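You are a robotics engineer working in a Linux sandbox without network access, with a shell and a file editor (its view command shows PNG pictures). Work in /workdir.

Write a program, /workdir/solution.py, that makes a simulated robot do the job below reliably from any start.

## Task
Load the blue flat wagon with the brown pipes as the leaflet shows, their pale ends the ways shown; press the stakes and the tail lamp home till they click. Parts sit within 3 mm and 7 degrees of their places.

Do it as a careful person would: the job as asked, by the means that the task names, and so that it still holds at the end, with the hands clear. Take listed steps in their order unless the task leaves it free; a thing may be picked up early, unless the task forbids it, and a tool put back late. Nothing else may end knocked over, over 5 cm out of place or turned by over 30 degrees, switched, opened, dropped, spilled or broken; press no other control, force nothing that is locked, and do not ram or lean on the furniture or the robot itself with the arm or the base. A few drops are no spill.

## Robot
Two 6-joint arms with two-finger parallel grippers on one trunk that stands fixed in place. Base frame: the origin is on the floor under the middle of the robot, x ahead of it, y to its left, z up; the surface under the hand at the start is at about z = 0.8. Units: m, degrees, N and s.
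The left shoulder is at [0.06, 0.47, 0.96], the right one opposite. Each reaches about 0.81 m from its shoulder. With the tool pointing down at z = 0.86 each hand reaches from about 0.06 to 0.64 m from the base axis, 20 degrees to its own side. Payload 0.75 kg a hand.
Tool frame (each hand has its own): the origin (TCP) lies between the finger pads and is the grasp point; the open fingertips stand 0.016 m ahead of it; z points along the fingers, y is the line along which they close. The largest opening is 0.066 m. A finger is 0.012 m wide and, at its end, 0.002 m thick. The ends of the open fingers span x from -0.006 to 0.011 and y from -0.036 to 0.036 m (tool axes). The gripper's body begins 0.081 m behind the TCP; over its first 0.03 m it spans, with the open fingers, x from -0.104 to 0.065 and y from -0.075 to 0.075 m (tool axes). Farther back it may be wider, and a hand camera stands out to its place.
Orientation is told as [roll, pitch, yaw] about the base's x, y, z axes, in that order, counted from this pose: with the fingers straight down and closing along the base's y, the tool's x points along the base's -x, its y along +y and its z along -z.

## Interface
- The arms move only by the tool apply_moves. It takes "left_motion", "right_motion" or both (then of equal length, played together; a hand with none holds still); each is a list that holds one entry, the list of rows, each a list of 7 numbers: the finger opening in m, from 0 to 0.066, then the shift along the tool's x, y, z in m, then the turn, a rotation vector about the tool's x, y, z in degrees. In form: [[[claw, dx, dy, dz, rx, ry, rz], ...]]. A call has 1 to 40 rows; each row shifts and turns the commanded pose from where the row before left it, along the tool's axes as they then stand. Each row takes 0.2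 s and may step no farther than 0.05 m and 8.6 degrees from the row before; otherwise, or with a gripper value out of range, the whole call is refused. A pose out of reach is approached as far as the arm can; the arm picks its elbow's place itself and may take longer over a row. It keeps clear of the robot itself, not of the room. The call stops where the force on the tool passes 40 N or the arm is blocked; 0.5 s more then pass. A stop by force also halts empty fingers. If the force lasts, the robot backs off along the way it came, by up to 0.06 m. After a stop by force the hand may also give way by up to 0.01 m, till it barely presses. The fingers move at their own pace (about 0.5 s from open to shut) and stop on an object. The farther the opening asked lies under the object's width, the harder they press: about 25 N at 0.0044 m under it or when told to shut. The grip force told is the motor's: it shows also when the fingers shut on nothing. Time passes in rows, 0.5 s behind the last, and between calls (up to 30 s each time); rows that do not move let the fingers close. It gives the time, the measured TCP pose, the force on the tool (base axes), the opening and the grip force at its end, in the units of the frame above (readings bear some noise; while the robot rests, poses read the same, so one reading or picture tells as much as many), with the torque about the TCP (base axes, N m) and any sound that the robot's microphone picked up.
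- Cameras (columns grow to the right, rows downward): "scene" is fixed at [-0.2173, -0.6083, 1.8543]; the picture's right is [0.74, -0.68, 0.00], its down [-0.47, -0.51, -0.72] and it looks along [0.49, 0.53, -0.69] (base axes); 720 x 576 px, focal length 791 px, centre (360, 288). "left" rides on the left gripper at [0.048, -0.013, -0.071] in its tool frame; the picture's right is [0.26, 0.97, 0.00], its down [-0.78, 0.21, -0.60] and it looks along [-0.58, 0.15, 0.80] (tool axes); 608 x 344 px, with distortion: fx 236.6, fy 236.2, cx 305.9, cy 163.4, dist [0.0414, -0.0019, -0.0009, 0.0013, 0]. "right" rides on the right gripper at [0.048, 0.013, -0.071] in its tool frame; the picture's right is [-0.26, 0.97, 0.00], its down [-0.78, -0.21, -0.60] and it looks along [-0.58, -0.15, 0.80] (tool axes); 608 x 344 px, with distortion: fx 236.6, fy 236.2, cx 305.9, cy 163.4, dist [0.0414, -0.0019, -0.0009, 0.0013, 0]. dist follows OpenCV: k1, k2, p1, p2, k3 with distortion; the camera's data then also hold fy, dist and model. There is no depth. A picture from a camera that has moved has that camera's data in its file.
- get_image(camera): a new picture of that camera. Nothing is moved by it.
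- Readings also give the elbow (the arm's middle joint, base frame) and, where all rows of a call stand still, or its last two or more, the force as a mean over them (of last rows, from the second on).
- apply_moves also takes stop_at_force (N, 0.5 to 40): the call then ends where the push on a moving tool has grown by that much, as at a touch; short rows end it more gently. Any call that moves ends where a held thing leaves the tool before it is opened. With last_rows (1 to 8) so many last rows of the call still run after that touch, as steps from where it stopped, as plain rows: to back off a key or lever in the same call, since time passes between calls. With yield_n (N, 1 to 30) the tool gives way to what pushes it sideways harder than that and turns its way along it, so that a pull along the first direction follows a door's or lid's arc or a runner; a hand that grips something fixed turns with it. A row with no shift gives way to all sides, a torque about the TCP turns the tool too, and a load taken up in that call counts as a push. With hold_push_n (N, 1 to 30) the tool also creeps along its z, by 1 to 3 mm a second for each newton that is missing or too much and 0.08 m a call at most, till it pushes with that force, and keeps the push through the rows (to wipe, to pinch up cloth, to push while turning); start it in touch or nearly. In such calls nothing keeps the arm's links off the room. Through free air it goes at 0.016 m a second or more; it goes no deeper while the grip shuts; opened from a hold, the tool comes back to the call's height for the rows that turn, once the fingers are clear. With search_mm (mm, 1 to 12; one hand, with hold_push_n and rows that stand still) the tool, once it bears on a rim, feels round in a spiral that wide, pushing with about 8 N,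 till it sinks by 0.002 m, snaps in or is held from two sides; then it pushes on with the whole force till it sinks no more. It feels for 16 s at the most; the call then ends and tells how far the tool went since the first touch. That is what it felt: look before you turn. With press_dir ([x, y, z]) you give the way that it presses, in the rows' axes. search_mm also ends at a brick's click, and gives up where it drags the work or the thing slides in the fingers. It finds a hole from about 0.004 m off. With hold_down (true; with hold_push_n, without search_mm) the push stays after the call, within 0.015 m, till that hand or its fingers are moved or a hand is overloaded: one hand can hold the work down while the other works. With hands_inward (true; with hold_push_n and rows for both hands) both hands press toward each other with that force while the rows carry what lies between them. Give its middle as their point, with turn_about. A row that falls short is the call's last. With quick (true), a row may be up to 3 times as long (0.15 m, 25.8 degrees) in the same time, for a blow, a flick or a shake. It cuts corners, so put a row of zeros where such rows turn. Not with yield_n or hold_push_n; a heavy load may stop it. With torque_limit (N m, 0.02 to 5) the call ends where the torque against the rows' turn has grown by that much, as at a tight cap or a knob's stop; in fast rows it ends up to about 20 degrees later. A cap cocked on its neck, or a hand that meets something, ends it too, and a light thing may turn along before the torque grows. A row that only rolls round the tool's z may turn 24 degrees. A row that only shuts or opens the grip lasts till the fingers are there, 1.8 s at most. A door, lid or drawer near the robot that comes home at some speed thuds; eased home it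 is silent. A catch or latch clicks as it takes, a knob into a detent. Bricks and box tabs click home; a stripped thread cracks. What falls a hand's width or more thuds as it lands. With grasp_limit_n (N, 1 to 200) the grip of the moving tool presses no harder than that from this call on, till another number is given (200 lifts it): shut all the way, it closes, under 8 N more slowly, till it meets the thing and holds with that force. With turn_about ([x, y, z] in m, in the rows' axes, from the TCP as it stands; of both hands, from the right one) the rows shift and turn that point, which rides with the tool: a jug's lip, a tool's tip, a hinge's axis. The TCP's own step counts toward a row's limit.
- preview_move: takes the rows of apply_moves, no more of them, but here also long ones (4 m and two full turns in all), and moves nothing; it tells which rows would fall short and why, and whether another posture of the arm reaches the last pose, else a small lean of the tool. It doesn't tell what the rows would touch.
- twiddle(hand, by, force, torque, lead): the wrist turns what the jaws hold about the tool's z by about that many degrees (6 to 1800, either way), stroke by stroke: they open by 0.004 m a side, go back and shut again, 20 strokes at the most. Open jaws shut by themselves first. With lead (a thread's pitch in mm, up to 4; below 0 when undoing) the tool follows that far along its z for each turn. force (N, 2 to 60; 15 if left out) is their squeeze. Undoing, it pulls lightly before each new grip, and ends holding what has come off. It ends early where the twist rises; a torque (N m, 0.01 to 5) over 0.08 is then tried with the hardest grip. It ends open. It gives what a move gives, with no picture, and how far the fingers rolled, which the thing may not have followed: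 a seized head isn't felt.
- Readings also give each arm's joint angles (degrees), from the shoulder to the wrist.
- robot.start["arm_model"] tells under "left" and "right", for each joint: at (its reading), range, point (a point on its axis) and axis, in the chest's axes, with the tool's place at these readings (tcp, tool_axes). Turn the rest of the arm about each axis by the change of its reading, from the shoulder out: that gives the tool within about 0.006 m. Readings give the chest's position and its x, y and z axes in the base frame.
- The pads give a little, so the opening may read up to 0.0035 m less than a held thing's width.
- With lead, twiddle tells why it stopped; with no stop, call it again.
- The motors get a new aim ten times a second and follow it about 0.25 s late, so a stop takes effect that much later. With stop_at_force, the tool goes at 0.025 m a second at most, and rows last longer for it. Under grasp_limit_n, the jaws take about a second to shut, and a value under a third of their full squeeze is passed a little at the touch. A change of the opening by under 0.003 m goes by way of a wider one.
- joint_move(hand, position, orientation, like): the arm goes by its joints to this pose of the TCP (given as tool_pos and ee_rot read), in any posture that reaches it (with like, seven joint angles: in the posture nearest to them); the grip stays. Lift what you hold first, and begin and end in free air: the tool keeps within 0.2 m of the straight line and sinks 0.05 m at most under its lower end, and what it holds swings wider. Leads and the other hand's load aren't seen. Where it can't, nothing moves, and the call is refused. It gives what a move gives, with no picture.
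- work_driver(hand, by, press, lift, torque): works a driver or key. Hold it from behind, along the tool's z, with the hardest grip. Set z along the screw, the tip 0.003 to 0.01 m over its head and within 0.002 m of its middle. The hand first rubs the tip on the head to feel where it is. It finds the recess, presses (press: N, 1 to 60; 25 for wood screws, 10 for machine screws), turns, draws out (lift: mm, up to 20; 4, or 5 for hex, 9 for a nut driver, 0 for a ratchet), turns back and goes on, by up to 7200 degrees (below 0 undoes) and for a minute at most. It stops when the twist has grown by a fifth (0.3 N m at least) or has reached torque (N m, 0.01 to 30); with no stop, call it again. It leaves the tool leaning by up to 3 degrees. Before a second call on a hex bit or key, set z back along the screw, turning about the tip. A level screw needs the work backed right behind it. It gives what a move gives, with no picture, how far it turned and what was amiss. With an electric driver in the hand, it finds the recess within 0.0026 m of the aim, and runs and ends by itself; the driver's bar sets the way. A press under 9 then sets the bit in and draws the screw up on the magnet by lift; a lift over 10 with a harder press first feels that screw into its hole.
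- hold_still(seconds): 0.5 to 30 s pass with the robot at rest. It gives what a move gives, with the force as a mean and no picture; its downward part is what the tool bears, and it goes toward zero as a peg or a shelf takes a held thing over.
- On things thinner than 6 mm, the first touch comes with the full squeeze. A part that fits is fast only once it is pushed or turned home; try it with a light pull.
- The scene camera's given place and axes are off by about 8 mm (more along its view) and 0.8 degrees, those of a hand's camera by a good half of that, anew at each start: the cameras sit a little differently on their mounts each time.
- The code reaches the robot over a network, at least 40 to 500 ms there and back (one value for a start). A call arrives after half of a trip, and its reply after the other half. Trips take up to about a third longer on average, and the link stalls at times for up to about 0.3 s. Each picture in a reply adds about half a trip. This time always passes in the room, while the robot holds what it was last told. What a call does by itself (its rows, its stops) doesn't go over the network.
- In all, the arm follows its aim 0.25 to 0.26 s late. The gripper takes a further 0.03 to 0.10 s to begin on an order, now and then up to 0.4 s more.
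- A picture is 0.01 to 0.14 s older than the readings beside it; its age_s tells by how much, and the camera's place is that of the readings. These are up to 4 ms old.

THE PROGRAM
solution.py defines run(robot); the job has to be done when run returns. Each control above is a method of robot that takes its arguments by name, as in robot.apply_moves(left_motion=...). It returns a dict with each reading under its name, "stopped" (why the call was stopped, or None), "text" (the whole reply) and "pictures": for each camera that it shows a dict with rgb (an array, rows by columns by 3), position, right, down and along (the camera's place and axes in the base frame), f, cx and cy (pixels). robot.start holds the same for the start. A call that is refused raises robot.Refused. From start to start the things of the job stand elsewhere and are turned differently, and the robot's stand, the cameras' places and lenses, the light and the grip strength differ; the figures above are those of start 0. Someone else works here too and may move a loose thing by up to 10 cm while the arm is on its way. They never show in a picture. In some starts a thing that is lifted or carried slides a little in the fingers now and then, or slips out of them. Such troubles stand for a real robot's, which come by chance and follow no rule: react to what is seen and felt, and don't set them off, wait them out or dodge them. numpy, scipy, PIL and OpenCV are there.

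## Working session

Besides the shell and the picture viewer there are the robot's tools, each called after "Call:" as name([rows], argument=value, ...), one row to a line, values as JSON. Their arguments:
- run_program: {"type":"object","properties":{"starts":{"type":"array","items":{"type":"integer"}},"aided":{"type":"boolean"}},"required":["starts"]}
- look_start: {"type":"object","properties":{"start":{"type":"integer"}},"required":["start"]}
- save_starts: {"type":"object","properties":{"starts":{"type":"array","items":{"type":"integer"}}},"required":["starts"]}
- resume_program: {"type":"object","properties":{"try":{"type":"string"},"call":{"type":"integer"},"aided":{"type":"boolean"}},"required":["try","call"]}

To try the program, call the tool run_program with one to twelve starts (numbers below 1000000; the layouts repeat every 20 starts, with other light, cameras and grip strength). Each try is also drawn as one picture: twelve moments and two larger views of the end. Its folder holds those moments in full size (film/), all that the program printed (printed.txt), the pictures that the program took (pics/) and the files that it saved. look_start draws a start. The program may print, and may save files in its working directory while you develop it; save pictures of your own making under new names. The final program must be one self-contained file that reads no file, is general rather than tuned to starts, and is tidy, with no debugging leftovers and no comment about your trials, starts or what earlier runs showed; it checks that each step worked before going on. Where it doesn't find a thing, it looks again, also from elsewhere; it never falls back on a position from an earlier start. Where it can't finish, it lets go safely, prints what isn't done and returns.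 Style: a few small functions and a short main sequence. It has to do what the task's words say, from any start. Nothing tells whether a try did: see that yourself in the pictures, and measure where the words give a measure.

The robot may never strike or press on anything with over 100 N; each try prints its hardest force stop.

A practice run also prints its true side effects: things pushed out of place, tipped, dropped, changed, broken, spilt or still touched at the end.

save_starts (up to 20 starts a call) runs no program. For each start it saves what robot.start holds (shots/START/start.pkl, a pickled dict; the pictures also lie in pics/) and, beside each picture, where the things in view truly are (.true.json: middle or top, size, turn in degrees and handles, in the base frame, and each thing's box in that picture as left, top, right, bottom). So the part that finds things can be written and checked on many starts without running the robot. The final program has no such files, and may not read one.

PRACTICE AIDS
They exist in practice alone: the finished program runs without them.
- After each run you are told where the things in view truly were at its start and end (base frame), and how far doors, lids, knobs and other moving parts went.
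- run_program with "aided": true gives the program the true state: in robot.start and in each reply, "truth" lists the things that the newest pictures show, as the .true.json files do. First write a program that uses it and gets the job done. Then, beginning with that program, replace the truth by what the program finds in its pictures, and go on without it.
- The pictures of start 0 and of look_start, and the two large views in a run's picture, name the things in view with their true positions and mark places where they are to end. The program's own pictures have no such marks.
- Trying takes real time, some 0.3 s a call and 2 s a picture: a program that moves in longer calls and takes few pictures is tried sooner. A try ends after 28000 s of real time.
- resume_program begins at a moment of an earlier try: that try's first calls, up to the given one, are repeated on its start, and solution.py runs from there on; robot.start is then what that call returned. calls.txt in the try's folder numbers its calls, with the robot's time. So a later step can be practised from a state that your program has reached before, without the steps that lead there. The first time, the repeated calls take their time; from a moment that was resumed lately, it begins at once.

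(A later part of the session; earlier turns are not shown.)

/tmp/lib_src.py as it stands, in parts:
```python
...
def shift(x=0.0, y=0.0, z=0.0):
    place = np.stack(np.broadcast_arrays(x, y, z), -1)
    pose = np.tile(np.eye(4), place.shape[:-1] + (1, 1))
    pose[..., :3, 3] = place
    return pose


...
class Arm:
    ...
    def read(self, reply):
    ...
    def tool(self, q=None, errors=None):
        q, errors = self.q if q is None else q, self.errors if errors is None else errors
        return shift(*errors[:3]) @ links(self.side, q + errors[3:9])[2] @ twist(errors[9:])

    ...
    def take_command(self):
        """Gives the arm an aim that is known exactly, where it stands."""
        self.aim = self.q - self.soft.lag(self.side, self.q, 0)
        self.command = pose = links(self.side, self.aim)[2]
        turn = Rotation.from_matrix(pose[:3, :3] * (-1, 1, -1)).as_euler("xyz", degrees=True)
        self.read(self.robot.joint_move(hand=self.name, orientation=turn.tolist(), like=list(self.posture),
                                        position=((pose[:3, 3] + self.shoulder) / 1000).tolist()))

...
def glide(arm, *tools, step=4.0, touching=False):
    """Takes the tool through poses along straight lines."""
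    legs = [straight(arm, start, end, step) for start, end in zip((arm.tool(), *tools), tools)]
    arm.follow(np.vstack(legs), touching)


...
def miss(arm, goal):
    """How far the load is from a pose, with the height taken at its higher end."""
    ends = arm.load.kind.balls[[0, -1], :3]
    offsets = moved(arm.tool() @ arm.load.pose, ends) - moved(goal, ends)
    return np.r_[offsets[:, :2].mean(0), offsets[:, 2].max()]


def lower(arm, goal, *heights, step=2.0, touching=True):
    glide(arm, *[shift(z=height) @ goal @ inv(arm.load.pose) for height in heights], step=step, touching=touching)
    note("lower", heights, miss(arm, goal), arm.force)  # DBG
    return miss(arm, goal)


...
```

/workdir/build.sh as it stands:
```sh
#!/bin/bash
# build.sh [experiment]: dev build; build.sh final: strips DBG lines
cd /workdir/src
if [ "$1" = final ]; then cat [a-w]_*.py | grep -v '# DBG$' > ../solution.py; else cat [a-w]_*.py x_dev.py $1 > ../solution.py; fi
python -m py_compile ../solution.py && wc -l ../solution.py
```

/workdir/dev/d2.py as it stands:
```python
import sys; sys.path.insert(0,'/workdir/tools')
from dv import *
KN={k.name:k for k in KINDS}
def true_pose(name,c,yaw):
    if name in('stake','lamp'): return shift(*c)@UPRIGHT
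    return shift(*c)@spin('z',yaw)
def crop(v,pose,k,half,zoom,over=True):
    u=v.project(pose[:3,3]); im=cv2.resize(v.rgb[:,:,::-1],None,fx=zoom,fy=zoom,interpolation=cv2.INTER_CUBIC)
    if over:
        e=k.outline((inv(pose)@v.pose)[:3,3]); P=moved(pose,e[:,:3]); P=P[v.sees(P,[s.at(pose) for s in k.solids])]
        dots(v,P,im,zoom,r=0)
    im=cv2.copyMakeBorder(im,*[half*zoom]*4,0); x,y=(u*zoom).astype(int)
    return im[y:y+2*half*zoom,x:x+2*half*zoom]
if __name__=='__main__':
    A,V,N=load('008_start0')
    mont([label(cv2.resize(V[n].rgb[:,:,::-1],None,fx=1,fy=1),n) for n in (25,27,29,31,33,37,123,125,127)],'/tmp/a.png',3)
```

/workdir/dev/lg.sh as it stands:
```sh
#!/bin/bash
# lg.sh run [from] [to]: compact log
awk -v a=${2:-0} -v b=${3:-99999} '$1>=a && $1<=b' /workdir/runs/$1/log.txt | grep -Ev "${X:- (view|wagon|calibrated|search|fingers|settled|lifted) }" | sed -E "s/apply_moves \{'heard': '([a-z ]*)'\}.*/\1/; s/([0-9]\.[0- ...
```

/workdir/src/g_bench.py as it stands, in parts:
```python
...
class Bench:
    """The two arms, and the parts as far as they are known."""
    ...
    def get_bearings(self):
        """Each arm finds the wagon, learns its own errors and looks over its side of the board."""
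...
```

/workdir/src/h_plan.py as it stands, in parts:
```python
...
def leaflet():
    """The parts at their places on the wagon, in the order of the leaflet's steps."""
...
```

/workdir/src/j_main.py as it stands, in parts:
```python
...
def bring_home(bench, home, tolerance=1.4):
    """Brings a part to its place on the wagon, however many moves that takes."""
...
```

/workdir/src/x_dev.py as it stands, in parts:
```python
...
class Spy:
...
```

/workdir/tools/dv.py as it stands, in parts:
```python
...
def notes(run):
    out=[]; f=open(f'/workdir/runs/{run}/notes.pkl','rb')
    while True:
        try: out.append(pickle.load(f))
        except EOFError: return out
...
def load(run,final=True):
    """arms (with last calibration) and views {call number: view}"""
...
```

Call:
run_program(starts=[100,106,113,112,108,101,107,114], aided=true)

```text
start 100: the program ran to its end; ended at 1694 s after 680 calls; force stops 0; side effects: none; picture: runs/028_start100/film.png
truly, at the start (base frame, m): brown pipe middle [0.33, -0.13, 0.83], turned -90.0 degrees; brown pipe middle [0.377, -0.13, 0.83], turned -90.0 degrees; wooden saddle middle [0.349, 0.04, 0.82], turned -85.0 degrees; brown pipe middle [0.424, -0.13, 0.83], turned -90.0 degrees; brown pipe middle [0.471, -0.13, 0.83], turned -90.0 degrees; wooden saddle middle [0.544, 0.012, 0.82], turned 2.0 degrees; wooden saddle middle [0.396, -0.017, 0.82], turned 89.0 degrees; brown pipe middle [0.518, -0.13, 0.83], turned -90.0 degrees; brown pipe middle [0.565, -0.13, 0.83], turned -90.0 degrees; yellow stake middle [0.35, 0.325, 0.854], turned -90.0 degrees; yellow stake middle [0.35, 0.279, 0.854], turned -90.0 degrees; yellow stake middle [0.35, 0.233, 0.854], turned -90.0 degrees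; yellow stake middle [0.35, 0.187, 0.854], turned -90.0 degrees; red tail lamp middle [0.361, 0.438, 0.826], turned 168.0 degrees; blue flat wagon middle [0.492, 0.096, 0.855], turned -90.0 degrees; blue flat wagon second wheelset middle [0.492, 0.029, 0.837], turned to 0.0 degrees (shut 0.0, open 360.0)
truly, at the end (base frame, m): brown pipe middle [0.511, 0.096, 0.881], turned -90.0 degrees; brown pipe middle [0.474, 0.095, 0.881], turned -90.0 degrees; wooden saddle middle [0.493, 0.053, 0.925], turned 90.0 degrees; wooden saddle middle [0.492, 0.138, 0.898], turned -90.0 degrees; brown pipe middle [0.511, 0.094, 0.908], turned 90.0 degrees; brown pipe middle [0.474, 0.096, 0.908], turned 90.0 degrees; wooden saddle middle [0.492, 0.138, 0.925], turned -90.0 degrees; wooden saddle middle [0.493, 0.053, 0.898], turned 90.0 degrees; brown pipe middle [0.474, 0.097, 0.935], turned -90.0 degrees; brown pipe middle [0.511, 0.097, 0.935], turned -90.0 degrees; yellow stake middle [0.455, 0.053, 0.906], turned -114.0 degrees; yellow stake middle [0.454, 0.137, 0.906], turned -90.0 degrees; yellow stake middle [0.531, 0.054, 0.906], turned -104.0 degrees; red tail lamp middle [0.493, -0.004, 0.879], turned 153.0 degrees; leaflet middle [0.493, 0.446, 0.947], turned -90.0 degrees; pipe loading board middle [0.447, 0.22, 0.831], turned -90.0 degrees
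truly, parts that move: blue flat wagon second wheelset turns from 0 (shut) to 360 (open) degrees: 0 at the start, -2.8 to 2.2 on the way, -2.6 at the end; blue flat wagon first wheelset turns from 0 (shut) to 360 (open) degrees: -0 at the start, -0 to -0 on the way, -0 at the end; signal arm turns from 0 (shut) to 45 (open) degrees: -0 at the start, -0 to -0 on the way, -0 at the end; signal lever turns from 0 (shut) to 45 (open) degrees: -0 at the start, -0 to -0 on the way, -0 at the end; green locomotive second wheelset turns from 0 (shut) to 360 (open) degrees: -0 at the start, -0 to -0 on the way, -0 at the end
Setback: the fingers did not get the saddle.
Setback: the place is out of reach.
Setback: the fingers did not get the saddle.
Setback: the fingers did not get the saddle.
Setback: the fingers did not get the saddle.
Setback: the fingers did not get the saddle.
Setback: the saddle could only be drawn aside.
1694 680 168

start 106: the program ran to its end; ended at 1123 s after 494 calls; force stops 0; side effects: none; picture: runs/028_start106/film.png
truly, at the start (base frame, m): brown pipe middle [0.33, -0.13, 0.83], turned -90.0 degrees; brown pipe middle [0.377, -0.13, 0.83], turned -90.0 degrees; wooden saddle middle [0.366, 0.115, 0.82], turned 81.0 degrees; wooden saddle middle [0.364, 0.08, 0.82], turned -90.0 degrees; brown pipe middle [0.424, -0.13, 0.83], turned -90.0 degrees; brown pipe middle [0.471, -0.13, 0.83], turned -90.0 degrees; wooden saddle middle [0.565, 0.018, 0.82], turned 36.0 degrees; wooden saddle middle [0.349, 0.018, 0.82], turned -100.0 degrees; brown pipe middle [0.518, -0.13, 0.83], turned -90.0 degrees; brown pipe middle [0.565, -0.13, 0.83], turned -90.0 degrees; yellow stake middle [0.35, 0.325, 0.854], turned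 -90.0 degrees; yellow stake middle [0.35, 0.279, 0.854], turned -90.0 degrees; yellow stake middle [0.35, 0.233, 0.854], turned -90.0 degrees; yellow stake middle [0.35, 0.187, 0.854], turned -90.0 degrees; red tail lamp middle [0.35, 0.38, 0.826], turned -90.0 degrees; blue flat wagon middle [0.492, 0.096, 0.855], turned -90.0 degrees
truly, at the end (base frame, m): brown pipe middle [0.511, 0.097, 0.881], turned -90.0 degrees; brown pipe middle [0.474, 0.094, 0.881], turned -90.0 degrees; wooden saddle middle [0.492, 0.137, 0.898], turned 90.0 degrees; wooden saddle middle [0.493, 0.137, 0.925], turned -90.0 degrees; brown pipe middle [0.511, 0.095, 0.908], turned 90.0 degrees; brown pipe middle [0.474, 0.095, 0.908], turned 90.0 degrees; wooden saddle middle [0.493, 0.054, 0.925], turned -90.0 degrees; wooden saddle middle [0.492, 0.053, 0.898], turned -90.0 degrees; brown pipe middle [0.474, 0.094, 0.935], turned -90.0 degrees; brown pipe middle [0.511, 0.097, 0.935], turned -90.0 degrees; yellow stake middle [0.454, 0.053, 0.906], turned -113.0 degrees; yellow stake middle [0.53, 0.138, 0.906], turned -113.0 degrees; yellow stake middle [0.53, 0.054, 0.906], turned -125.0 degrees; yellow stake middle [0.454, 0.137, 0.906], turned -78.0 degrees; red tail lamp middle [0.493, -0.004, 0.879], turned -114.0 degrees; leaflet middle [0.493, 0.446, 0.947], turned -90.0 degrees
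truly, parts that move: signal arm turns from 0 (shut) to 45 (open) degrees: -0 at the start, -0 to -0 on the way, -0 at the end; signal lever turns from 0 (shut) to 45 (open) degrees: -0 at the start, -0 to -0 on the way, -0 at the end; blue flat wagon second wheelset turns from 0 (shut) to 360 (open) degrees: -1.2 at the start, -2.6 to 2.4 on the way, -2.2 at the end
Setback: the fingers did not get the saddle.
Setback: the fingers did not get the saddle.
1123 494 93

start 113: the program ran to its end; ended at 1501 s after 665 calls; force stops 0; side effects: none; picture: runs/028_start113/film.png
truly, at the start (base frame, m): brown pipe middle [0.38, -0.13, 0.83], turned -90.0 degrees; brown pipe middle [0.427, -0.13, 0.83], turned -90.0 degrees; wooden saddle middle [0.453, 0.143, 0.82], turned 67.0 degrees; wooden saddle middle [0.414, 0.08, 0.82], turned -90.0 degrees; brown pipe middle [0.474, -0.13, 0.83], turned -90.0 degrees; brown pipe middle [0.521, -0.13, 0.83], turned -90.0 degrees; wooden saddle middle [0.39, 0.017, 0.82], turned 99.0 degrees; wooden saddle middle [0.414, -0.016, 0.82], turned -90.0 degrees; brown pipe middle [0.635, 0.044, 0.825], turned 74.0 degrees; brown pipe middle [0.629, -0.153, 0.825], turned -35.0 degrees; yellow stake middle [0.4, 0.325, 0.854], turned -90.0 degrees; yellow stake middle [0.4, 0.279, 0.854], turned -90.0 degrees; yellow stake middle [0.4, 0.233, 0.854], turned -90.0 degrees; yellow stake middle [0.4, 0.187, 0.854], turned -90.0 degrees; red tail lamp middle [0.409, 0.423, 0.826], turned -15.0 degrees; blue flat wagon middle [0.542, 0.096, 0.855], turned -90.0 degrees
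truly, at the end (base frame, m): brown pipe middle [0.524, 0.094, 0.882], turned -90.0 degrees; brown pipe middle [0.561, 0.096, 0.908], turned 90.0 degrees; wooden saddle middle [0.543, 0.053, 0.898], turned 90.0 degrees; wooden saddle middle [0.543, 0.138, 0.898], turned -90.0 degrees; brown pipe middle [0.524, 0.095, 0.908], turned 90.0 degrees; brown pipe middle [0.562, 0.095, 0.935], turned -90.0 degrees; wooden saddle middle [0.543, 0.138, 0.925], turned 90.0 degrees; wooden saddle middle [0.543, 0.054, 0.925], turned -90.0 degrees; brown pipe middle [0.561, 0.095, 0.881], turned -90.0 degrees; brown pipe middle [0.525, 0.096, 0.935], turned -90.0 degrees; yellow stake middle [0.505, 0.138, 0.906], turned -102.0 degrees; yellow stake middle [0.581, 0.137, 0.906], turned -90.0 degrees; yellow stake middle [0.505, 0.054, 0.906], turned -114.0 degrees; yellow stake middle [0.581, 0.053, 0.906], turned -52.0 degrees; red tail lamp middle [0.543, -0.004, 0.879], turned -46.0 degrees; leaflet middle [0.543, 0.446, 0.947], turned -90.0 degrees
truly, parts that move: signal arm turns from 0 (shut) to 45 (open) degrees: -0 at the start, -0 to -0 on the way, -0 at the end; blue flat wagon first wheelset turns from 0 (shut) to 360 (open) degrees: 1.3 at the start, 1.3 to 1.3 on the way, 1.3 at the end; blue flat wagon second wheelset turns from 0 (shut) to 360 (open) degrees: -1.5 at the start, -1.9 to 1.8 on the way, 1.8 at the end; signal lever turns from 0 (shut) to 45 (open) degrees: -0 at the start, -0 to -0 on the way, -0 at the end
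Setback: the lamp does not go in.
Setback: the lamp does not go in.
1501 665 108

start 112: the program ran to its end; ended at 1057 s after 471 calls; force stops 0; side effects: none; picture: runs/028_start112/film.png
truly, at the start (base frame, m): brown pipe middle [0.33, -0.13, 0.83], turned -90.0 degrees; brown pipe middle [0.377, -0.13, 0.83], turned -90.0 degrees; wooden saddle middle [0.577, -0.005, 0.82], turned -123.0 degrees; wooden saddle middle [0.364, 0.08, 0.82], turned -90.0 degrees; brown pipe middle [0.424, -0.13, 0.83], turned -90.0 degrees; brown pipe middle [0.471, -0.13, 0.83], turned -90.0 degrees; wooden saddle middle [0.364, 0.032, 0.82], turned -90.0 degrees; wooden saddle middle [0.393, 0.114, 0.82], turned -97.0 degrees; brown pipe middle [0.518, -0.13, 0.83], turned -90.0 degrees; brown pipe middle [0.565, -0.13, 0.83], turned -90.0 degrees; yellow stake middle [0.35, 0.325, 0.854], turned -90.0 degrees; yellow stake middle [0.35, 0.279, 0.854], turned -90.0 degrees; yellow stake middle [0.35, 0.233, 0.854], turned -90.0 degrees; yellow stake middle [0.35, 0.187, 0.854], turned -90.0 degrees; red tail lamp middle [0.352, 0.414, 0.826], turned -116.0 degrees; blue flat wagon middle [0.492, 0.096, 0.855], turned -90.0 degrees
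truly, at the end (base frame, m): brown pipe middle [0.51, 0.095, 0.881], turned -90.0 degrees; wooden saddle middle [0.492, 0.137, 0.898], turned -90.0 degrees; wooden saddle middle [0.492, 0.053, 0.925], turned -90.0 degrees; brown pipe middle [0.511, 0.095, 0.908], turned 90.0 degrees; brown pipe middle [0.473, 0.095, 0.908], turned 90.0 degrees; wooden saddle middle [0.492, 0.137, 0.925], turned -90.0 degrees; wooden saddle middle [0.492, 0.053, 0.898], turned -90.0 degrees; brown pipe middle [0.511, 0.095, 0.935], turned -90.0 degrees; brown pipe middle [0.474, 0.097, 0.935], turned -90.0 degrees; yellow stake middle [0.454, 0.053, 0.906], turned -114.0 degrees; yellow stake middle [0.454, 0.137, 0.906], turned -90.0 degrees; yellow stake middle [0.53, 0.053, 0.906], turned -113.0 degrees; red tail lamp middle [0.492, -0.004, 0.879], turned -153.0 degrees; leaflet middle [0.493, 0.446, 0.947], turned -90.0 degrees; pipe loading board middle [0.447, 0.22, 0.831], turned -90.0 degrees; signal arm middle [0.611, -0.158, 1.0], turned to -0.0 degrees (shut 0.0, open 45.0)
truly, parts that move: signal arm turns from 0 (shut) to 45 (open) degrees: -0 at the start, -0 to -0 on the way, -0 at the end; signal lever turns from 0 (shut) to 45 (open) degrees: -0 at the start, -0 to -0 on the way, -0 at the end; blue flat wagon second wheelset turns from 0 (shut) to 360 (open) degrees: 0 at the start, -2.4 to 4 on the way, 4 at the end; blue flat wagon first wheelset turns from 0 (shut) to 360 (open) degrees: 2.2 at the start, -1.3 to 3.1 on the way, 3 at the end
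Setback: the fingers did not get the saddle.
1057 471 85

start 108: the program ran to its end; ended at 1218 s after 531 calls; force stops 0; side effects: pw lamp is still touched; picture: runs/028_start108/film.png
truly, at the start (base frame, m): brown pipe middle [0.38, -0.03, 0.83], turned -90.0 degrees; brown pipe middle [0.427, -0.03, 0.83], turned -90.0 degrees; wooden saddle middle [0.479, 0.26, 0.82], turned -160.0 degrees; wooden saddle middle [0.628, 0.191, 0.82], turned -149.0 degrees; brown pipe middle [0.474, -0.03, 0.83], turned -90.0 degrees; brown pipe middle [0.521, -0.03, 0.83], turned -90.0 degrees; wooden saddle middle [0.398, 0.214, 0.82], turned -46.0 degrees; wooden saddle middle [0.388, 0.083, 0.82], turned -108.0 degrees; brown pipe middle [0.568, -0.03, 0.83], turned -90.0 degrees; brown pipe middle [0.615, -0.03, 0.83], turned -90.0 degrees; yellow stake middle [0.4, 0.425, 0.854], turned -90.0 degrees; yellow stake middle [0.4, 0.379, 0.854], turned -90.0 degrees; yellow stake middle [0.4, 0.333, 0.854], turned -90.0 degrees; yellow stake middle [0.4, 0.287, 0.854], turned -90.0 degrees; red tail lamp middle [0.38, 0.518, 0.826], turned 18.0 degrees; signal arm middle [0.661, -0.058, 1.0], turned to -0.0 degrees (shut 0.0, open 45.0)
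truly, at the end (base frame, m): brown pipe middle [0.56, 0.196, 0.881], turned -90.0 degrees; brown pipe middle [0.523, 0.195, 0.881], turned -90.0 degrees; wooden saddle middle [0.542, 0.237, 0.925], turned -90.0 degrees; wooden saddle middle [0.542, 0.237, 0.898], turned -90.0 degrees; brown pipe middle [0.56, 0.195, 0.908], turned 90.0 degrees; brown pipe middle [0.523, 0.196, 0.908], turned 90.0 degrees; wooden saddle middle [0.542, 0.153, 0.925], turned -90.0 degrees; wooden saddle middle [0.541, 0.152, 0.898], turned -90.0 degrees; brown pipe middle [0.56, 0.195, 0.935], turned -90.0 degrees; brown pipe middle [0.523, 0.194, 0.935], turned -90.0 degrees; yellow stake middle [0.503, 0.236, 0.906], turned -114.0 degrees; yellow stake middle [0.579, 0.236, 0.906], turned -66.0 degrees; yellow stake middle [0.503, 0.152, 0.906], turned -114.0 degrees; red tail lamp middle [0.267, -0.404, 1.076], turned -94.0 degrees; leaflet middle [0.543, 0.546, 0.947], turned -90.0 degrees; pipe loading board middle [0.497, 0.32, 0.831], turned -90.0 degrees
truly, parts that move: signal arm turns from 0 (shut) to 45 (open) degrees: -0 at the start, -0 to -0 on the way, -0 at the end; blue flat wagon second wheelset turns from 0 (shut) to 360 (open) degrees: 0 at the start, -3.8 to 2.4 on the way, -3.6 at the end; green locomotive second wheelset turns from 0 (shut) to 360 (open) degrees: -0 at the start, -0 to -0 on the way, -0 at the end; signal lever turns from 0 (shut) to 45 (open) degrees: -0 at the start, -0 to -0 on the way, -0 at the end
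Setback: the place is out of reach.
Not finished: no lamp is to be found. Still to go on the wagon: lamp.
1218 531 93

start 101: the program ran to its end; ended at 1208 s after 498 calls; force stops 0; side effects: none; picture: runs/028_start101/film.png
truly, at the start (base frame, m): brown pipe middle [0.33, -0.13, 0.83], turned -90.0 degrees; brown pipe middle [0.377, -0.13, 0.83], turned -90.0 degrees; wooden saddle middle [0.403, 0.135, 0.82], turned -76.0 degrees; wooden saddle middle [0.331, 0.097, 0.82], turned 176.0 degrees; brown pipe middle [0.424, -0.13, 0.83], turned -90.0 degrees; brown pipe middle [0.471, -0.13, 0.83], turned -90.0 degrees; wooden saddle middle [0.364, 0.032, 0.82], turned -90.0 degrees; wooden saddle middle [0.578, 0.051, 0.82], turned 154.0 degrees; brown pipe middle [0.518, -0.13, 0.83], turned -90.0 degrees; brown pipe middle [0.565, -0.13, 0.83], turned -90.0 degrees; yellow stake middle [0.35, 0.325, 0.854], turned -90.0 degrees; yellow stake middle [0.35, 0.279, 0.854], turned -90.0 degrees; yellow stake middle [0.35, 0.233, 0.854], turned -90.0 degrees; yellow stake middle [0.35, 0.187, 0.854], turned -90.0 degrees; red tail lamp middle [0.332, 0.457, 0.826], turned 41.0 degrees; blue flat wagon middle [0.492, 0.096, 0.855], turned -90.0 degrees
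truly, at the end (base frame, m): brown pipe middle [0.511, 0.094, 0.881], turned -90.0 degrees; brown pipe middle [0.474, 0.095, 0.881], turned -90.0 degrees; wooden saddle middle [0.492, 0.137, 0.925], turned -90.0 degrees; wooden saddle middle [0.492, 0.137, 0.898], turned -89.0 degrees; brown pipe middle [0.511, 0.096, 0.908], turned 91.0 degrees; brown pipe middle [0.474, 0.096, 0.908], turned 91.0 degrees; wooden saddle middle [0.493, 0.053, 0.898], turned -89.0 degrees; wooden saddle middle [0.493, 0.053, 0.925], turned -90.0 degrees; brown pipe middle [0.511, 0.094, 0.935], turned -90.0 degrees; brown pipe middle [0.474, 0.095, 0.935], turned -90.0 degrees; yellow stake middle [0.455, 0.053, 0.906], turned -114.0 degrees; yellow stake middle [0.531, 0.053, 0.906], turned -92.0 degrees; yellow stake middle [0.454, 0.137, 0.906], turned -77.0 degrees; red tail lamp middle [0.493, -0.004, 0.879], turned 41.0 degrees; leaflet middle [0.493, 0.446, 0.947], turned -90.0 degrees; pipe loading board middle [0.447, 0.22, 0.831], turned -90.0 degrees
truly, parts that move: signal arm turns from 0 (shut) to 45 (open) degrees: -0 at the start, -0 to -0 on the way, -0 at the end; blue flat wagon second wheelset turns from 0 (shut) to 360 (open) degrees: 0 at the start, -2.6 to 2.4 on the way, 2.3 at the end; green locomotive second wheelset turns from 0 (shut) to 360 (open) degrees: -0 at the start, -0 to -0 on the way, -0 at the end; signal lever turns from 0 (shut) to 45 (open) degrees: -0 at the start, -0 to -0 on the way, -0 at the end; blue flat wagon first wheelset turns from 0 (shut) to 360 (open) degrees: -4.7 at the start, -4.7 to -4.7 on the way, -4.7 at the end
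Setback: the fingers did not get the lamp.
1208 498 88

start 107: the program ran to its end; ended at 949 s after 437 calls; force stops 0; side effects: none; picture: runs/028_start107/film.png
truly, at the start (base frame, m): brown pipe middle [0.33, -0.13, 0.83], turned -90.0 degrees; brown pipe middle [0.377, -0.13, 0.83], turned -90.0 degrees; wooden saddle middle [0.378, 0.139, 0.82], turned -124.0 degrees; wooden saddle middle [0.364, 0.08, 0.82], turned -90.0 degrees; brown pipe middle [0.424, -0.13, 0.83], turned -90.0 degrees; brown pipe middle [0.471, -0.13, 0.83], turned -90.0 degrees; wooden saddle middle [0.364, 0.032, 0.82], turned -90.0 degrees; wooden saddle middle [0.577, 0.09, 0.82], turned -9.0 degrees; brown pipe middle [0.518, -0.13, 0.83], turned -90.0 degrees; brown pipe middle [0.566, -0.042, 0.828], turned -91.0 degrees; yellow stake middle [0.35, 0.325, 0.854], turned -90.0 degrees; yellow stake middle [0.35, 0.279, 0.854], turned -90.0 degrees; yellow stake middle [0.35, 0.233, 0.854], turned -90.0 degrees; yellow stake middle [0.35, 0.187, 0.854], turned -90.0 degrees; red tail lamp middle [0.384, 0.208, 0.826], turned -70.0 degrees; blue flat wagon middle [0.492, 0.096, 0.855], turned -90.0 degrees
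truly, at the end (base frame, m): brown pipe middle [0.511, 0.095, 0.881], turned -90.0 degrees; brown pipe middle [0.474, 0.093, 0.882], turned -90.0 degrees; wooden saddle middle [0.493, 0.137, 0.898], turned -90.0 degrees; wooden saddle middle [0.493, 0.138, 0.925], turned -90.0 degrees; brown pipe middle [0.511, 0.095, 0.908], turned 90.0 degrees; brown pipe middle [0.474, 0.096, 0.908], turned 90.0 degrees; wooden saddle middle [0.493, 0.053, 0.898], turned -90.0 degrees; wooden saddle middle [0.492, 0.054, 0.925], turned 90.0 degrees; brown pipe middle [0.511, 0.097, 0.935], turned -90.0 degrees; brown pipe middle [0.474, 0.096, 0.935], turned -90.0 degrees; yellow stake middle [0.455, 0.053, 0.906], turned -112.0 degrees; yellow stake middle [0.455, 0.137, 0.906], turned -90.0 degrees; yellow stake middle [0.531, 0.053, 0.906], turned -114.0 degrees; red tail lamp middle [0.493, -0.004, 0.879], turned -23.0 degrees; leaflet middle [0.493, 0.446, 0.947], turned -90.0 degrees; pipe loading board middle [0.447, 0.22, 0.831], turned -90.0 degrees
truly, parts that move: blue flat wagon first wheelset turns from 0 (shut) to 360 (open) degrees: -0 at the start, -0 to -0 on the way, -0 at the end; signal lever turns from 0 (shut) to 45 (open) degrees: -0 at the start, -0 to -0 on the way, -0 at the end; blue flat wagon second wheelset turns from 0 (shut) to 360 (open) degrees: 0 at the start, -1.3 to 3.6 on the way, 0.6 at the end
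949 437 79

start 114: the program ran to its end; ended at 1254 s after 523 calls; force stops 0; side effects: none; picture: runs/028_start114/film.png
truly, at the start (base frame, m): brown pipe middle [0.28, -0.08, 0.83], turned -90.0 degrees; brown pipe middle [0.327, -0.08, 0.83], turned -90.0 degrees; wooden saddle middle [0.314, 0.178, 0.82], turned -90.0 degrees; wooden saddle middle [0.314, 0.13, 0.82], turned -90.0 degrees; brown pipe middle [0.374, -0.08, 0.83], turned -90.0 degrees; brown pipe middle [0.421, -0.08, 0.83], turned -90.0 degrees; wooden saddle middle [0.314, 0.082, 0.82], turned -90.0 degrees; wooden saddle middle [0.515, 0.053, 0.82], turned 28.0 degrees; brown pipe middle [0.468, -0.08, 0.83], turned -90.0 degrees; brown pipe middle [0.515, -0.08, 0.83], turned -90.0 degrees; yellow stake middle [0.3, 0.375, 0.854], turned -90.0 degrees; yellow stake middle [0.3, 0.329, 0.854], turned -90.0 degrees; yellow stake middle [0.3, 0.283, 0.854], turned -90.0 degrees; yellow stake middle [0.3, 0.237, 0.854], turned -90.0 degrees; red tail lamp middle [0.31, 0.514, 0.826], turned -108.0 degrees; signal arm middle [0.561, -0.108, 1.0], turned to -0.0 degrees (shut 0.0, open 45.0)
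truly, at the end (base frame, m): brown pipe middle [0.461, 0.146, 0.881], turned -90.0 degrees; wooden saddle middle [0.443, 0.187, 0.925], turned 90.0 degrees; wooden saddle middle [0.442, 0.103, 0.925], turned -90.0 degrees; brown pipe middle [0.461, 0.147, 0.908], turned 90.0 degrees; wooden saddle middle [0.443, 0.188, 0.898], turned -90.0 degrees; wooden saddle middle [0.443, 0.103, 0.898], turned 90.0 degrees; brown pipe middle [0.461, 0.144, 0.935], turned -90.0 degrees; brown pipe middle [0.424, 0.145, 0.935], turned -90.0 degrees; yellow stake middle [0.405, 0.104, 0.906], turned -114.0 degrees; yellow stake middle [0.481, 0.187, 0.906], turned -102.0 degrees; red tail lamp middle [0.443, 0.046, 0.879], turned 145.0 degrees; leaflet middle [0.443, 0.496, 0.947], turned -90.0 degrees; pipe loading board middle [0.397, 0.27, 0.831], turned -90.0 degrees; blue flat wagon middle [0.443, 0.147, 0.855], turned -90.0 degrees; signal arm middle [0.561, -0.108, 1.0], turned to -0.0 degrees (shut 0.0, open 45.0)
truly, parts that move: signal arm turns from 0 (shut) to 45 (open) degrees: -0 at the start, -0 to -0 on the way, -0 at the end; signal lever turns from 0 (shut) to 45 (open) degrees: -0 at the start, -0 to -0 on the way, -0 at the end; blue flat wagon second wheelset turns from 0 (shut) to 360 (open) degrees: 0 at the start, -1.3 to 0 on the way, -1.3 at the end
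Setback: the fingers did not get the saddle.
Setback: the saddle is not where it was.
Setback: the fingers did not get the pipe.
1254 523 105
```

```bash
cd /workdir && X=" (view|wagon|local|calibrated|inhand|slide|found|before|rolls|reply) " W=150 dev/lg.sh 028_start108 468 500 | tail -22; echo ---; X=" (view|wagon|calibrated|slide|found|before|rolls|reply|local) " W=150 dev/lg.sh 028_start113 470 665 | grep -A26 -m1 "plan lamp right" | cut -c1-140
```

```text
468 gripped 13.3 [-.12 .45 1.5] [-4 -.9 1.9]
469 lifted 13.3 [-.8 .2 -2.1]
471 lower [10 -.5] [.13 1.31 3.33] [-2.3 1.2 9.6]
476 inspect left lamp [-3.82 4.72 .28] [.39 -.92 -.01] .75 .79
476 plan lamp right 5.82 True [3.66 0 .75] [-131.82 -31.28 12.28] [0 -99 64.4] [-0 1 -0]
485 gripped 13.3 [1.33 .19 1.47] [-.5 -1.8 1]
486 lifted 13.3 [.6 0 -3.6]
489 lower [18.1] [-.89 .79 17.37] [1.3 .6 1.9]
491 lower [15.1 3.1] [1.15 1.71 8.76] [-2.2 -1.7 6.8]
492 lower [18.1] [1.41 -.6 25.39] [-1.7 -2.8 -1.1]
494 lower [15.1 3.1] [.31 1.6 8.63] [-1.3 -.1 5]
495 lower [18.1] [-.5 .95 17.15] [.2 1.2 -2.6]
497 lower [15.1 3.1] [1.66 .87 8.84] [.2 .9 4.7]
498 lower [18.1] [-.73 .38 17.23] [.9 2.3 -2.6]
500 lower [15.1 3.1] [1.64 1.41 8.66] [2.8 3.1 5.2]
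---
480 plan lamp right 1.92 True [3.82 0 .57] [-175.8 -7.54 12.16] [0 -99 64.4] [-0 1 0]
489 gripped 13.4 [.34 .63 -.92] [-1.5 -2.6 .7]
490 lifted 13.4 [-1.1 .5 -1.9]
492 inhand [.88 -1.6 .44] .58 21.31 10.21 slid [-1.83 5.49 10.8] .63 23.95 12.55
493 lower [18.1] [-.33 .48 20.46] [-5.7 -4.3 .5]
494 inhand [.93 -1.79 .4] .59 21.76 10.66 slid [-1.78 5.38 10.76] .64 24.26 12.86
495 lower [15.1 3.1] [.8 .91 8.89] [-3.8 -2.5 3.8]
496 lower [18.1] [-.95 .9 17.27] [.8 -.1 -2.2]
497 inhand [1 -1.86 .46] .59 21.72 10.62 slid [-1.22 3.79 8.94] .65 25.34 13.64
498 lower [15.1 3.1] [2.22 .23 8.97] [-1 -.4 2.7]
499 lower [18.1] [-.17 -.35 18.17] [1.8 .5 -2.7]
500 inhand [1 -2.03 .38] .59 21.76 10.66 slid [-1.54 4.72 10.29] .63 23.81 12.41
501 lower [15.1 3.1] [.84 2.27 9.2] [.2 .5 4.8]
502 lower [18.1] [-1.85 .4 17.43] [.1 .7 -2.4]
503 inhand [1.04 -2.04 .41] .61 22.41 11.31 slid [-.5 1.93 6.39] .61 23.9 12.2
504 lower [15.1 3.1] [.85 .61 9.04] [-2.5 -1.4 2.8]
505 lower [18.1] [-1.21 -.34 16.91] [.1 1 -3.2]
506 inhand [1.04 -1.94 .48] .59 21.74 10.64 slid [-.5 1.95 6.5] .63 24.48 12.78
507 lower [15.1 3.1] [.79 2.12 8.41] [.4 .9 4.8]
508 lower [18.1] [-.04 -.92 20.24] [-1.3 0 -3.3]
509 inhand [.9 -1.8 .37] .58 21.36 10.26 slid [-1.2 4.05 9.38] .62 24.24 12.54
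510 lower [15.1 3.1] [-.24 3.3 8.99] [-1.3 .1 4]
511 lower [18.1] [-.18 -.74 17.57] [.8 1.2 -2.3]
512 inhand [.99 -1.81 .46] .59 21.92 10.82 slid [.84 -1.35 2.56] .64 24.32 12.92
513 lower [15.1 3.1] [2.11 1.09 8.96] [-1.5 -1.5 2.8]
514 lower [18.1] [1.26 1.53 20.63] [4.7 4 -1.6]
515 inhand [.93 -1.75 .44] .57 21.05 9.95 slid [-1.13 3.87 9.16] .64 25.15 13.45
```

```bash
cd /workdir && cat > dev/l1.py <<'E'
import sys,glob,re; sys.path.insert(0,'/workdir/tools'); sys.path.insert(0,'/workdir/dev')
from d2 import *
for d in sorted(sum((glob.glob(f'/workdir/runs/{p}_start*') for p in sys.argv[1:]),[])):
    run=d.split('/')[-1]; N=notes(run); on=False; out=[]
    for r in N:
        if r[0]=='plan':
            on=r[1]=='lamp' and r[4]
            if on: out.append(dict(arm=r[2],n=0,inh=[],ov=[],click=False))
        elif on:
            o=out[-1]
            if r[0]=='lower' and len(r[1])==2: o['n']+=1
            if r[0]=='inhand': o['inh'].append(np.r_[r[1],r[2]])
            if r[0]=='overlay' and r[2]=='lamp' and r[4] is not None: o['ov'].append(r)
            if r[0]=='view': o['v']=r[2]; o.setdefault('vs',{})[r[2]['n']]=r[2]
            if r[0]=='reply' and 'snap' in str(r[2]): o['click']=True; on=False
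    for o in out:
        if not o['ov']: continue
        r=o['ov'][-1]; v=o['vs'][r[1]]; ax=v['pose'][:3,2]; eye=v['pose'][:3,3]-r[3][:3,3]
        print(run,o['arm'],'tries',o['n'],o['click'],'view',r[1],'eye',eye.round(),'inh',np.mean(o['inh'],0).round(1),'lean',(r[3][:2,0]*57).round(1),'wagon',r[4][:3,3].round(1))
E
python dev/l1.py 026 028
```

```text
026_start82 right tries 15 False view 532 eye [-77. -62.  24.] inh [-0.3 -0.2  3.5  0.6] lean [-0.6 -0.4] wagon [ 1.1  0.4 -0.2]
026_start82 right tries 6 True view 580 eye [-76. -60.  19.] inh [-0.5 -1.8  5.   0.6] lean [-0.3  0.2] wagon [1.1 0.2 0. ]
026_start88 left tries 10 True view 541 eye [-16.   1.  90.] inh [ 0.9 -0.6  4.6  0.6] lean [0.4 0.6] wagon [ 0.3 -0.2 -0.3]
026_start89 right tries 1 True view 437 eye [-47. -80.  30.] inh [-0.1 -2.2  2.2  0.5] lean [-0.6 -0.5] wagon [-0.5  0.   0.9]
026_start92 right tries 1 True view 450 eye [-51. -56.  44.] inh [-0.1 -2.1  3.1  0.5] lean [ 0.  -0.5] wagon [ 0.1 -1.3  0.6]
026_start94 left tries 3 True view 427 eye [ 1. 15. 84.] inh [ 0.6 -0.9  1.3  0.5] lean [5.4 4. ] wagon [-0.1 -0.5 -0.7]
028_start100 right tries 5 True view 666 eye [-56. -71.  26.] inh [ 0.1 -0.4  0.2  0.5] lean [-0.1  0.4] wagon [ 0.2 -0.1  0.6]
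028_start101 right tries 2 True view 486 eye [-45. -49.  43.] inh [-0.2 -2.7  0.7  0.5] lean [-0.4 -0.3] wagon [-0.1 -0.9  0.7]
028_start106 right tries 1 True view 480 eye [-52. -59.  46.] inh [ 1.  -2.1  0.7  0.6] lean [ 0.2 -0.1] wagon [-1.  -0.7  0.4]
028_start107 right tries 5 True view 426 eye [ -7. -93.  10.] inh [ 0.2 -3.7  0.2  0.5] lean [0.4 0.6] wagon [ 1.6 -0.4  0.2]
028_start108 right tries 14 False view 529 eye [-73. -61.  21.] inh [-0.5 -1.5  0.2  0.6] lean [-0.1  0.4] wagon [0.8 0.  0.3]
028_start112 right tries 1 True view 460 eye [-43. -58.  50.] inh [-0.  -3.   0.7  0.5] lean [-0.1  0. ] wagon [-0.2 -1.2  0.4]
028_start113 right tries 15 False view 533 eye [-63. -48.  39.] inh [ 1.  -1.8  0.5  0.6] lean [-0.  0.] wagon [ 0.8 -0.1  0.4]
028_start113 right tries 15 False view 615 eye [  7. -17.  95.] inh [0.5 2.7 0.4 0.6] lean [-0.2 -0.6] wagon [-0.1 -0.8  0.5]
028_start113 right tries 1 True view 653 eye [-63. -48.  38.] inh [ 1.3 -3.4  0.6  0.5] lean [0.6 0.1] wagon [ 1.  -1.1 -0. ]
028_start114 right tries 10 True view 511 eye [-54. -54.  46.] inh [-0.4 -2.2  0.7  0.6] lean [-0.5  0.4] wagon [ 0.6 -0.6  1. ]
```

```bash
cd /workdir && cat dev/ov2.py | head -30; python dev/ov2.py 3 5 50 028s113:533 028s113:615 028s108:529 028s114:511 028s106:480 028s107:426
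```

```text
import sys; sys.path.insert(0,'/workdir/tools'); sys.path.insert(0,'/workdir/dev')
from d2 import *
# ov2.py cols zoom half run:n ...   crops round the overlaid part
cols=int(sys.argv[1]); k=float(sys.argv[2]); h=int(sys.argv[3]); ims=[]; C={}
for a in sys.argv[4:]:
    run,n=a.split(':'); n=int(n); run=run.replace('s','_start')
    if run not in C: C[run]=load(run)
    A,V,N=C[run]; O={r[1]:r for r in N if r[0]=='overlay'}
    n=max(m for m in V if m<=n); v=V[n]; v.pose=v.pose0; im=cv2.resize(v.rgb[:,:,::-1],None,fx=k,fy=k,interpolation=cv2.INTER_CUBIC); c=np.array([304,172])
    if n in O:
        _,_,name,pose,W=O[n]; p=Part(KN[name],pose); r=int(k>2.9)
        dots(v,p.edges(v,[],np.eye(4))[0][:,:3],im,k,r=r); c=v.project(pose[:3,3])
        if W is not None: P=moved(W,WAGON_OUTLINE[:,:3]); dots(v,P[v.sees(P,WAGON+p.solids())],im,k,(255,0,255),r)
    hy=min(h*3//4,172); x,y=int(np.clip(c[0],h,608-h)),int(np.clip(c[1],hy,344-hy))
    ims.append(label(im[int((y-hy)*k):int((y-hy)*k)+int(2*hy*k),int((x-h)*k):int((x-h)*k)+int(2*h*k)].copy(),a))
mont(ims,'/tmp/a.png',cols)
```

View /tmp/a.png

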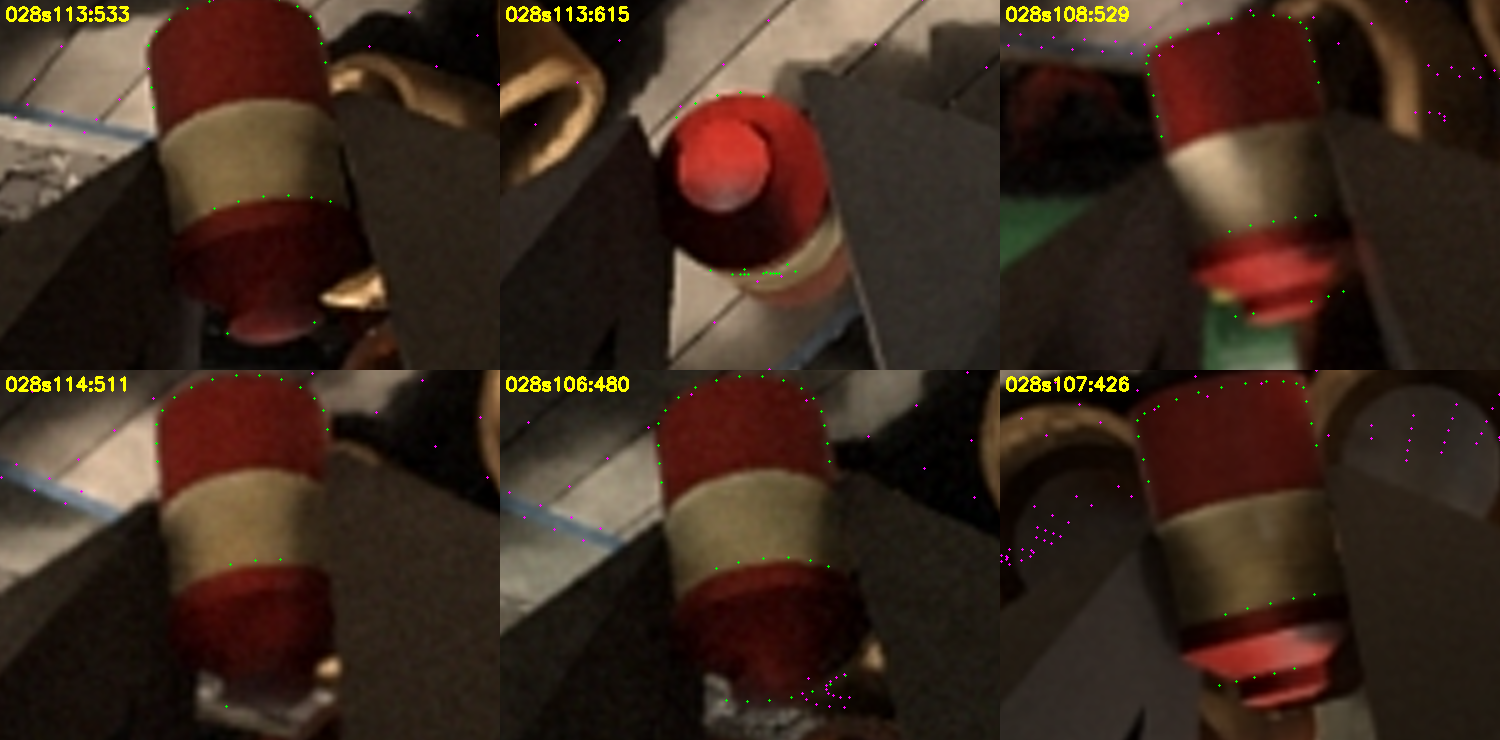

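```bash
cd /workdir; grep -l search_mm old/*/* old/*.py 2>/dev/null | head; X=" (view|wagon|local|calibrated|inhand|slide|found|before|rolls|reply|lower) " W=150 dev/lg.sh 028_start108 525 540 | tail -5; python - <<'E'
import sys; sys.path.insert(0,'/workdir/tools'); sys.path.insert(0,'/workdir/dev')
from d2 import *
A,V,N=load('028_start106'); print([t for t in V[480].truth if 'lamp' in t['name']])
E
grep -n "^4[78][0-9] " runs/028_start106/log.txt | grep -E "lower|reply" | cut -c1-110 | tail -7
```

```text
530 SETBACK the place is out of reach
[{'name': 'red tail lamp', 'centre': [0.494, -0.005, 0.895], 'size': [0.014, 0.014, 0.024], 'yaw': -115.0, 'tilt': 1, 'foot_top_z': [0.883, 0.907]}]
406:479 1089 lower [18.10] [0.71 -1.63 17.64] [5.10 5.70 -1.60]
410:481 1093 lower [15.10 3.10] [-0.53 1.34 7.46] [-1.00 -0.70 6.60]
411:482 1095 lower [-1.00] [-0.30 1.08 0.63] [1.00 1.70 4.20]
412:483 1096 lower [-4.00] [-0.27 1.19 0.80] [-6.50 -5.10 2.90]
413:484 1098 lower [-7.00] [0.55 1.66 0.47] [-1.40 -1.40 10.50]
414:485 1100 reply apply_moves {'heard': 'snap'} ['heard: snap']
415:485 1100 lower [-11.00] [0.93 1.60 0.34] [-2.90 -3.30 12.60]
```

```bash
cd /workdir && cat > src/y_spiral.py <<'E'

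class Done(Exception): pass
def spiral(arm, push, wide):
    down = -arm.tool()[2, :3]
    reply = arm.robot.apply_moves(**{arm.name + "_motion": [[[0.0] * 7] * 2]}, hold_push_n=push, search_mm=wide, press_dir=down.tolist())
    arm.read(reply)
    return reply
def feed_in(arm, aim, gate, seat):
    goal = aim()
    for k, (x, y) in enumerate([(0, 0), (2, 0), (0, 2), (-2, 0), (0, -2), (2.2, 2.2), (-2.2, 2.2), (-2.2, -2.2), (2.2, -2.2), (0, 0)]):
        lower(arm, goal, gate + 7, step=3, touching=False)
        goal = aim()
        lower(arm, shift(x, y) @ goal, gate + 4, gate + 1, step=1.2)
        before, t = miss(arm, goal), arm.robot.t
        reply = spiral(arm, 8, 5)
        after = miss(arm, goal)
        arm.take_command()
        print(x, y, before.round(1), after.round(1), miss(arm, goal).round(1), round(arm.robot.t - t), arm.has_clicked, str(reply["stopped"])[:150], flush=True)
        if arm.has_clicked: raise Done
        glide(arm, shift(z=gate + 6 - miss(arm, goal)[2]) @ arm.tool(), touching=True)
    raise Done
def run(robot):
    robot = Spy(robot)
    bench, steps = Bench(robot), leaflet()
    bench.get_bearings()
    try: bring_home(bench, steps[-1])
    except Done: pass
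E
./build.sh y_spiral.py
```

```text
1867 ../solution.py
```

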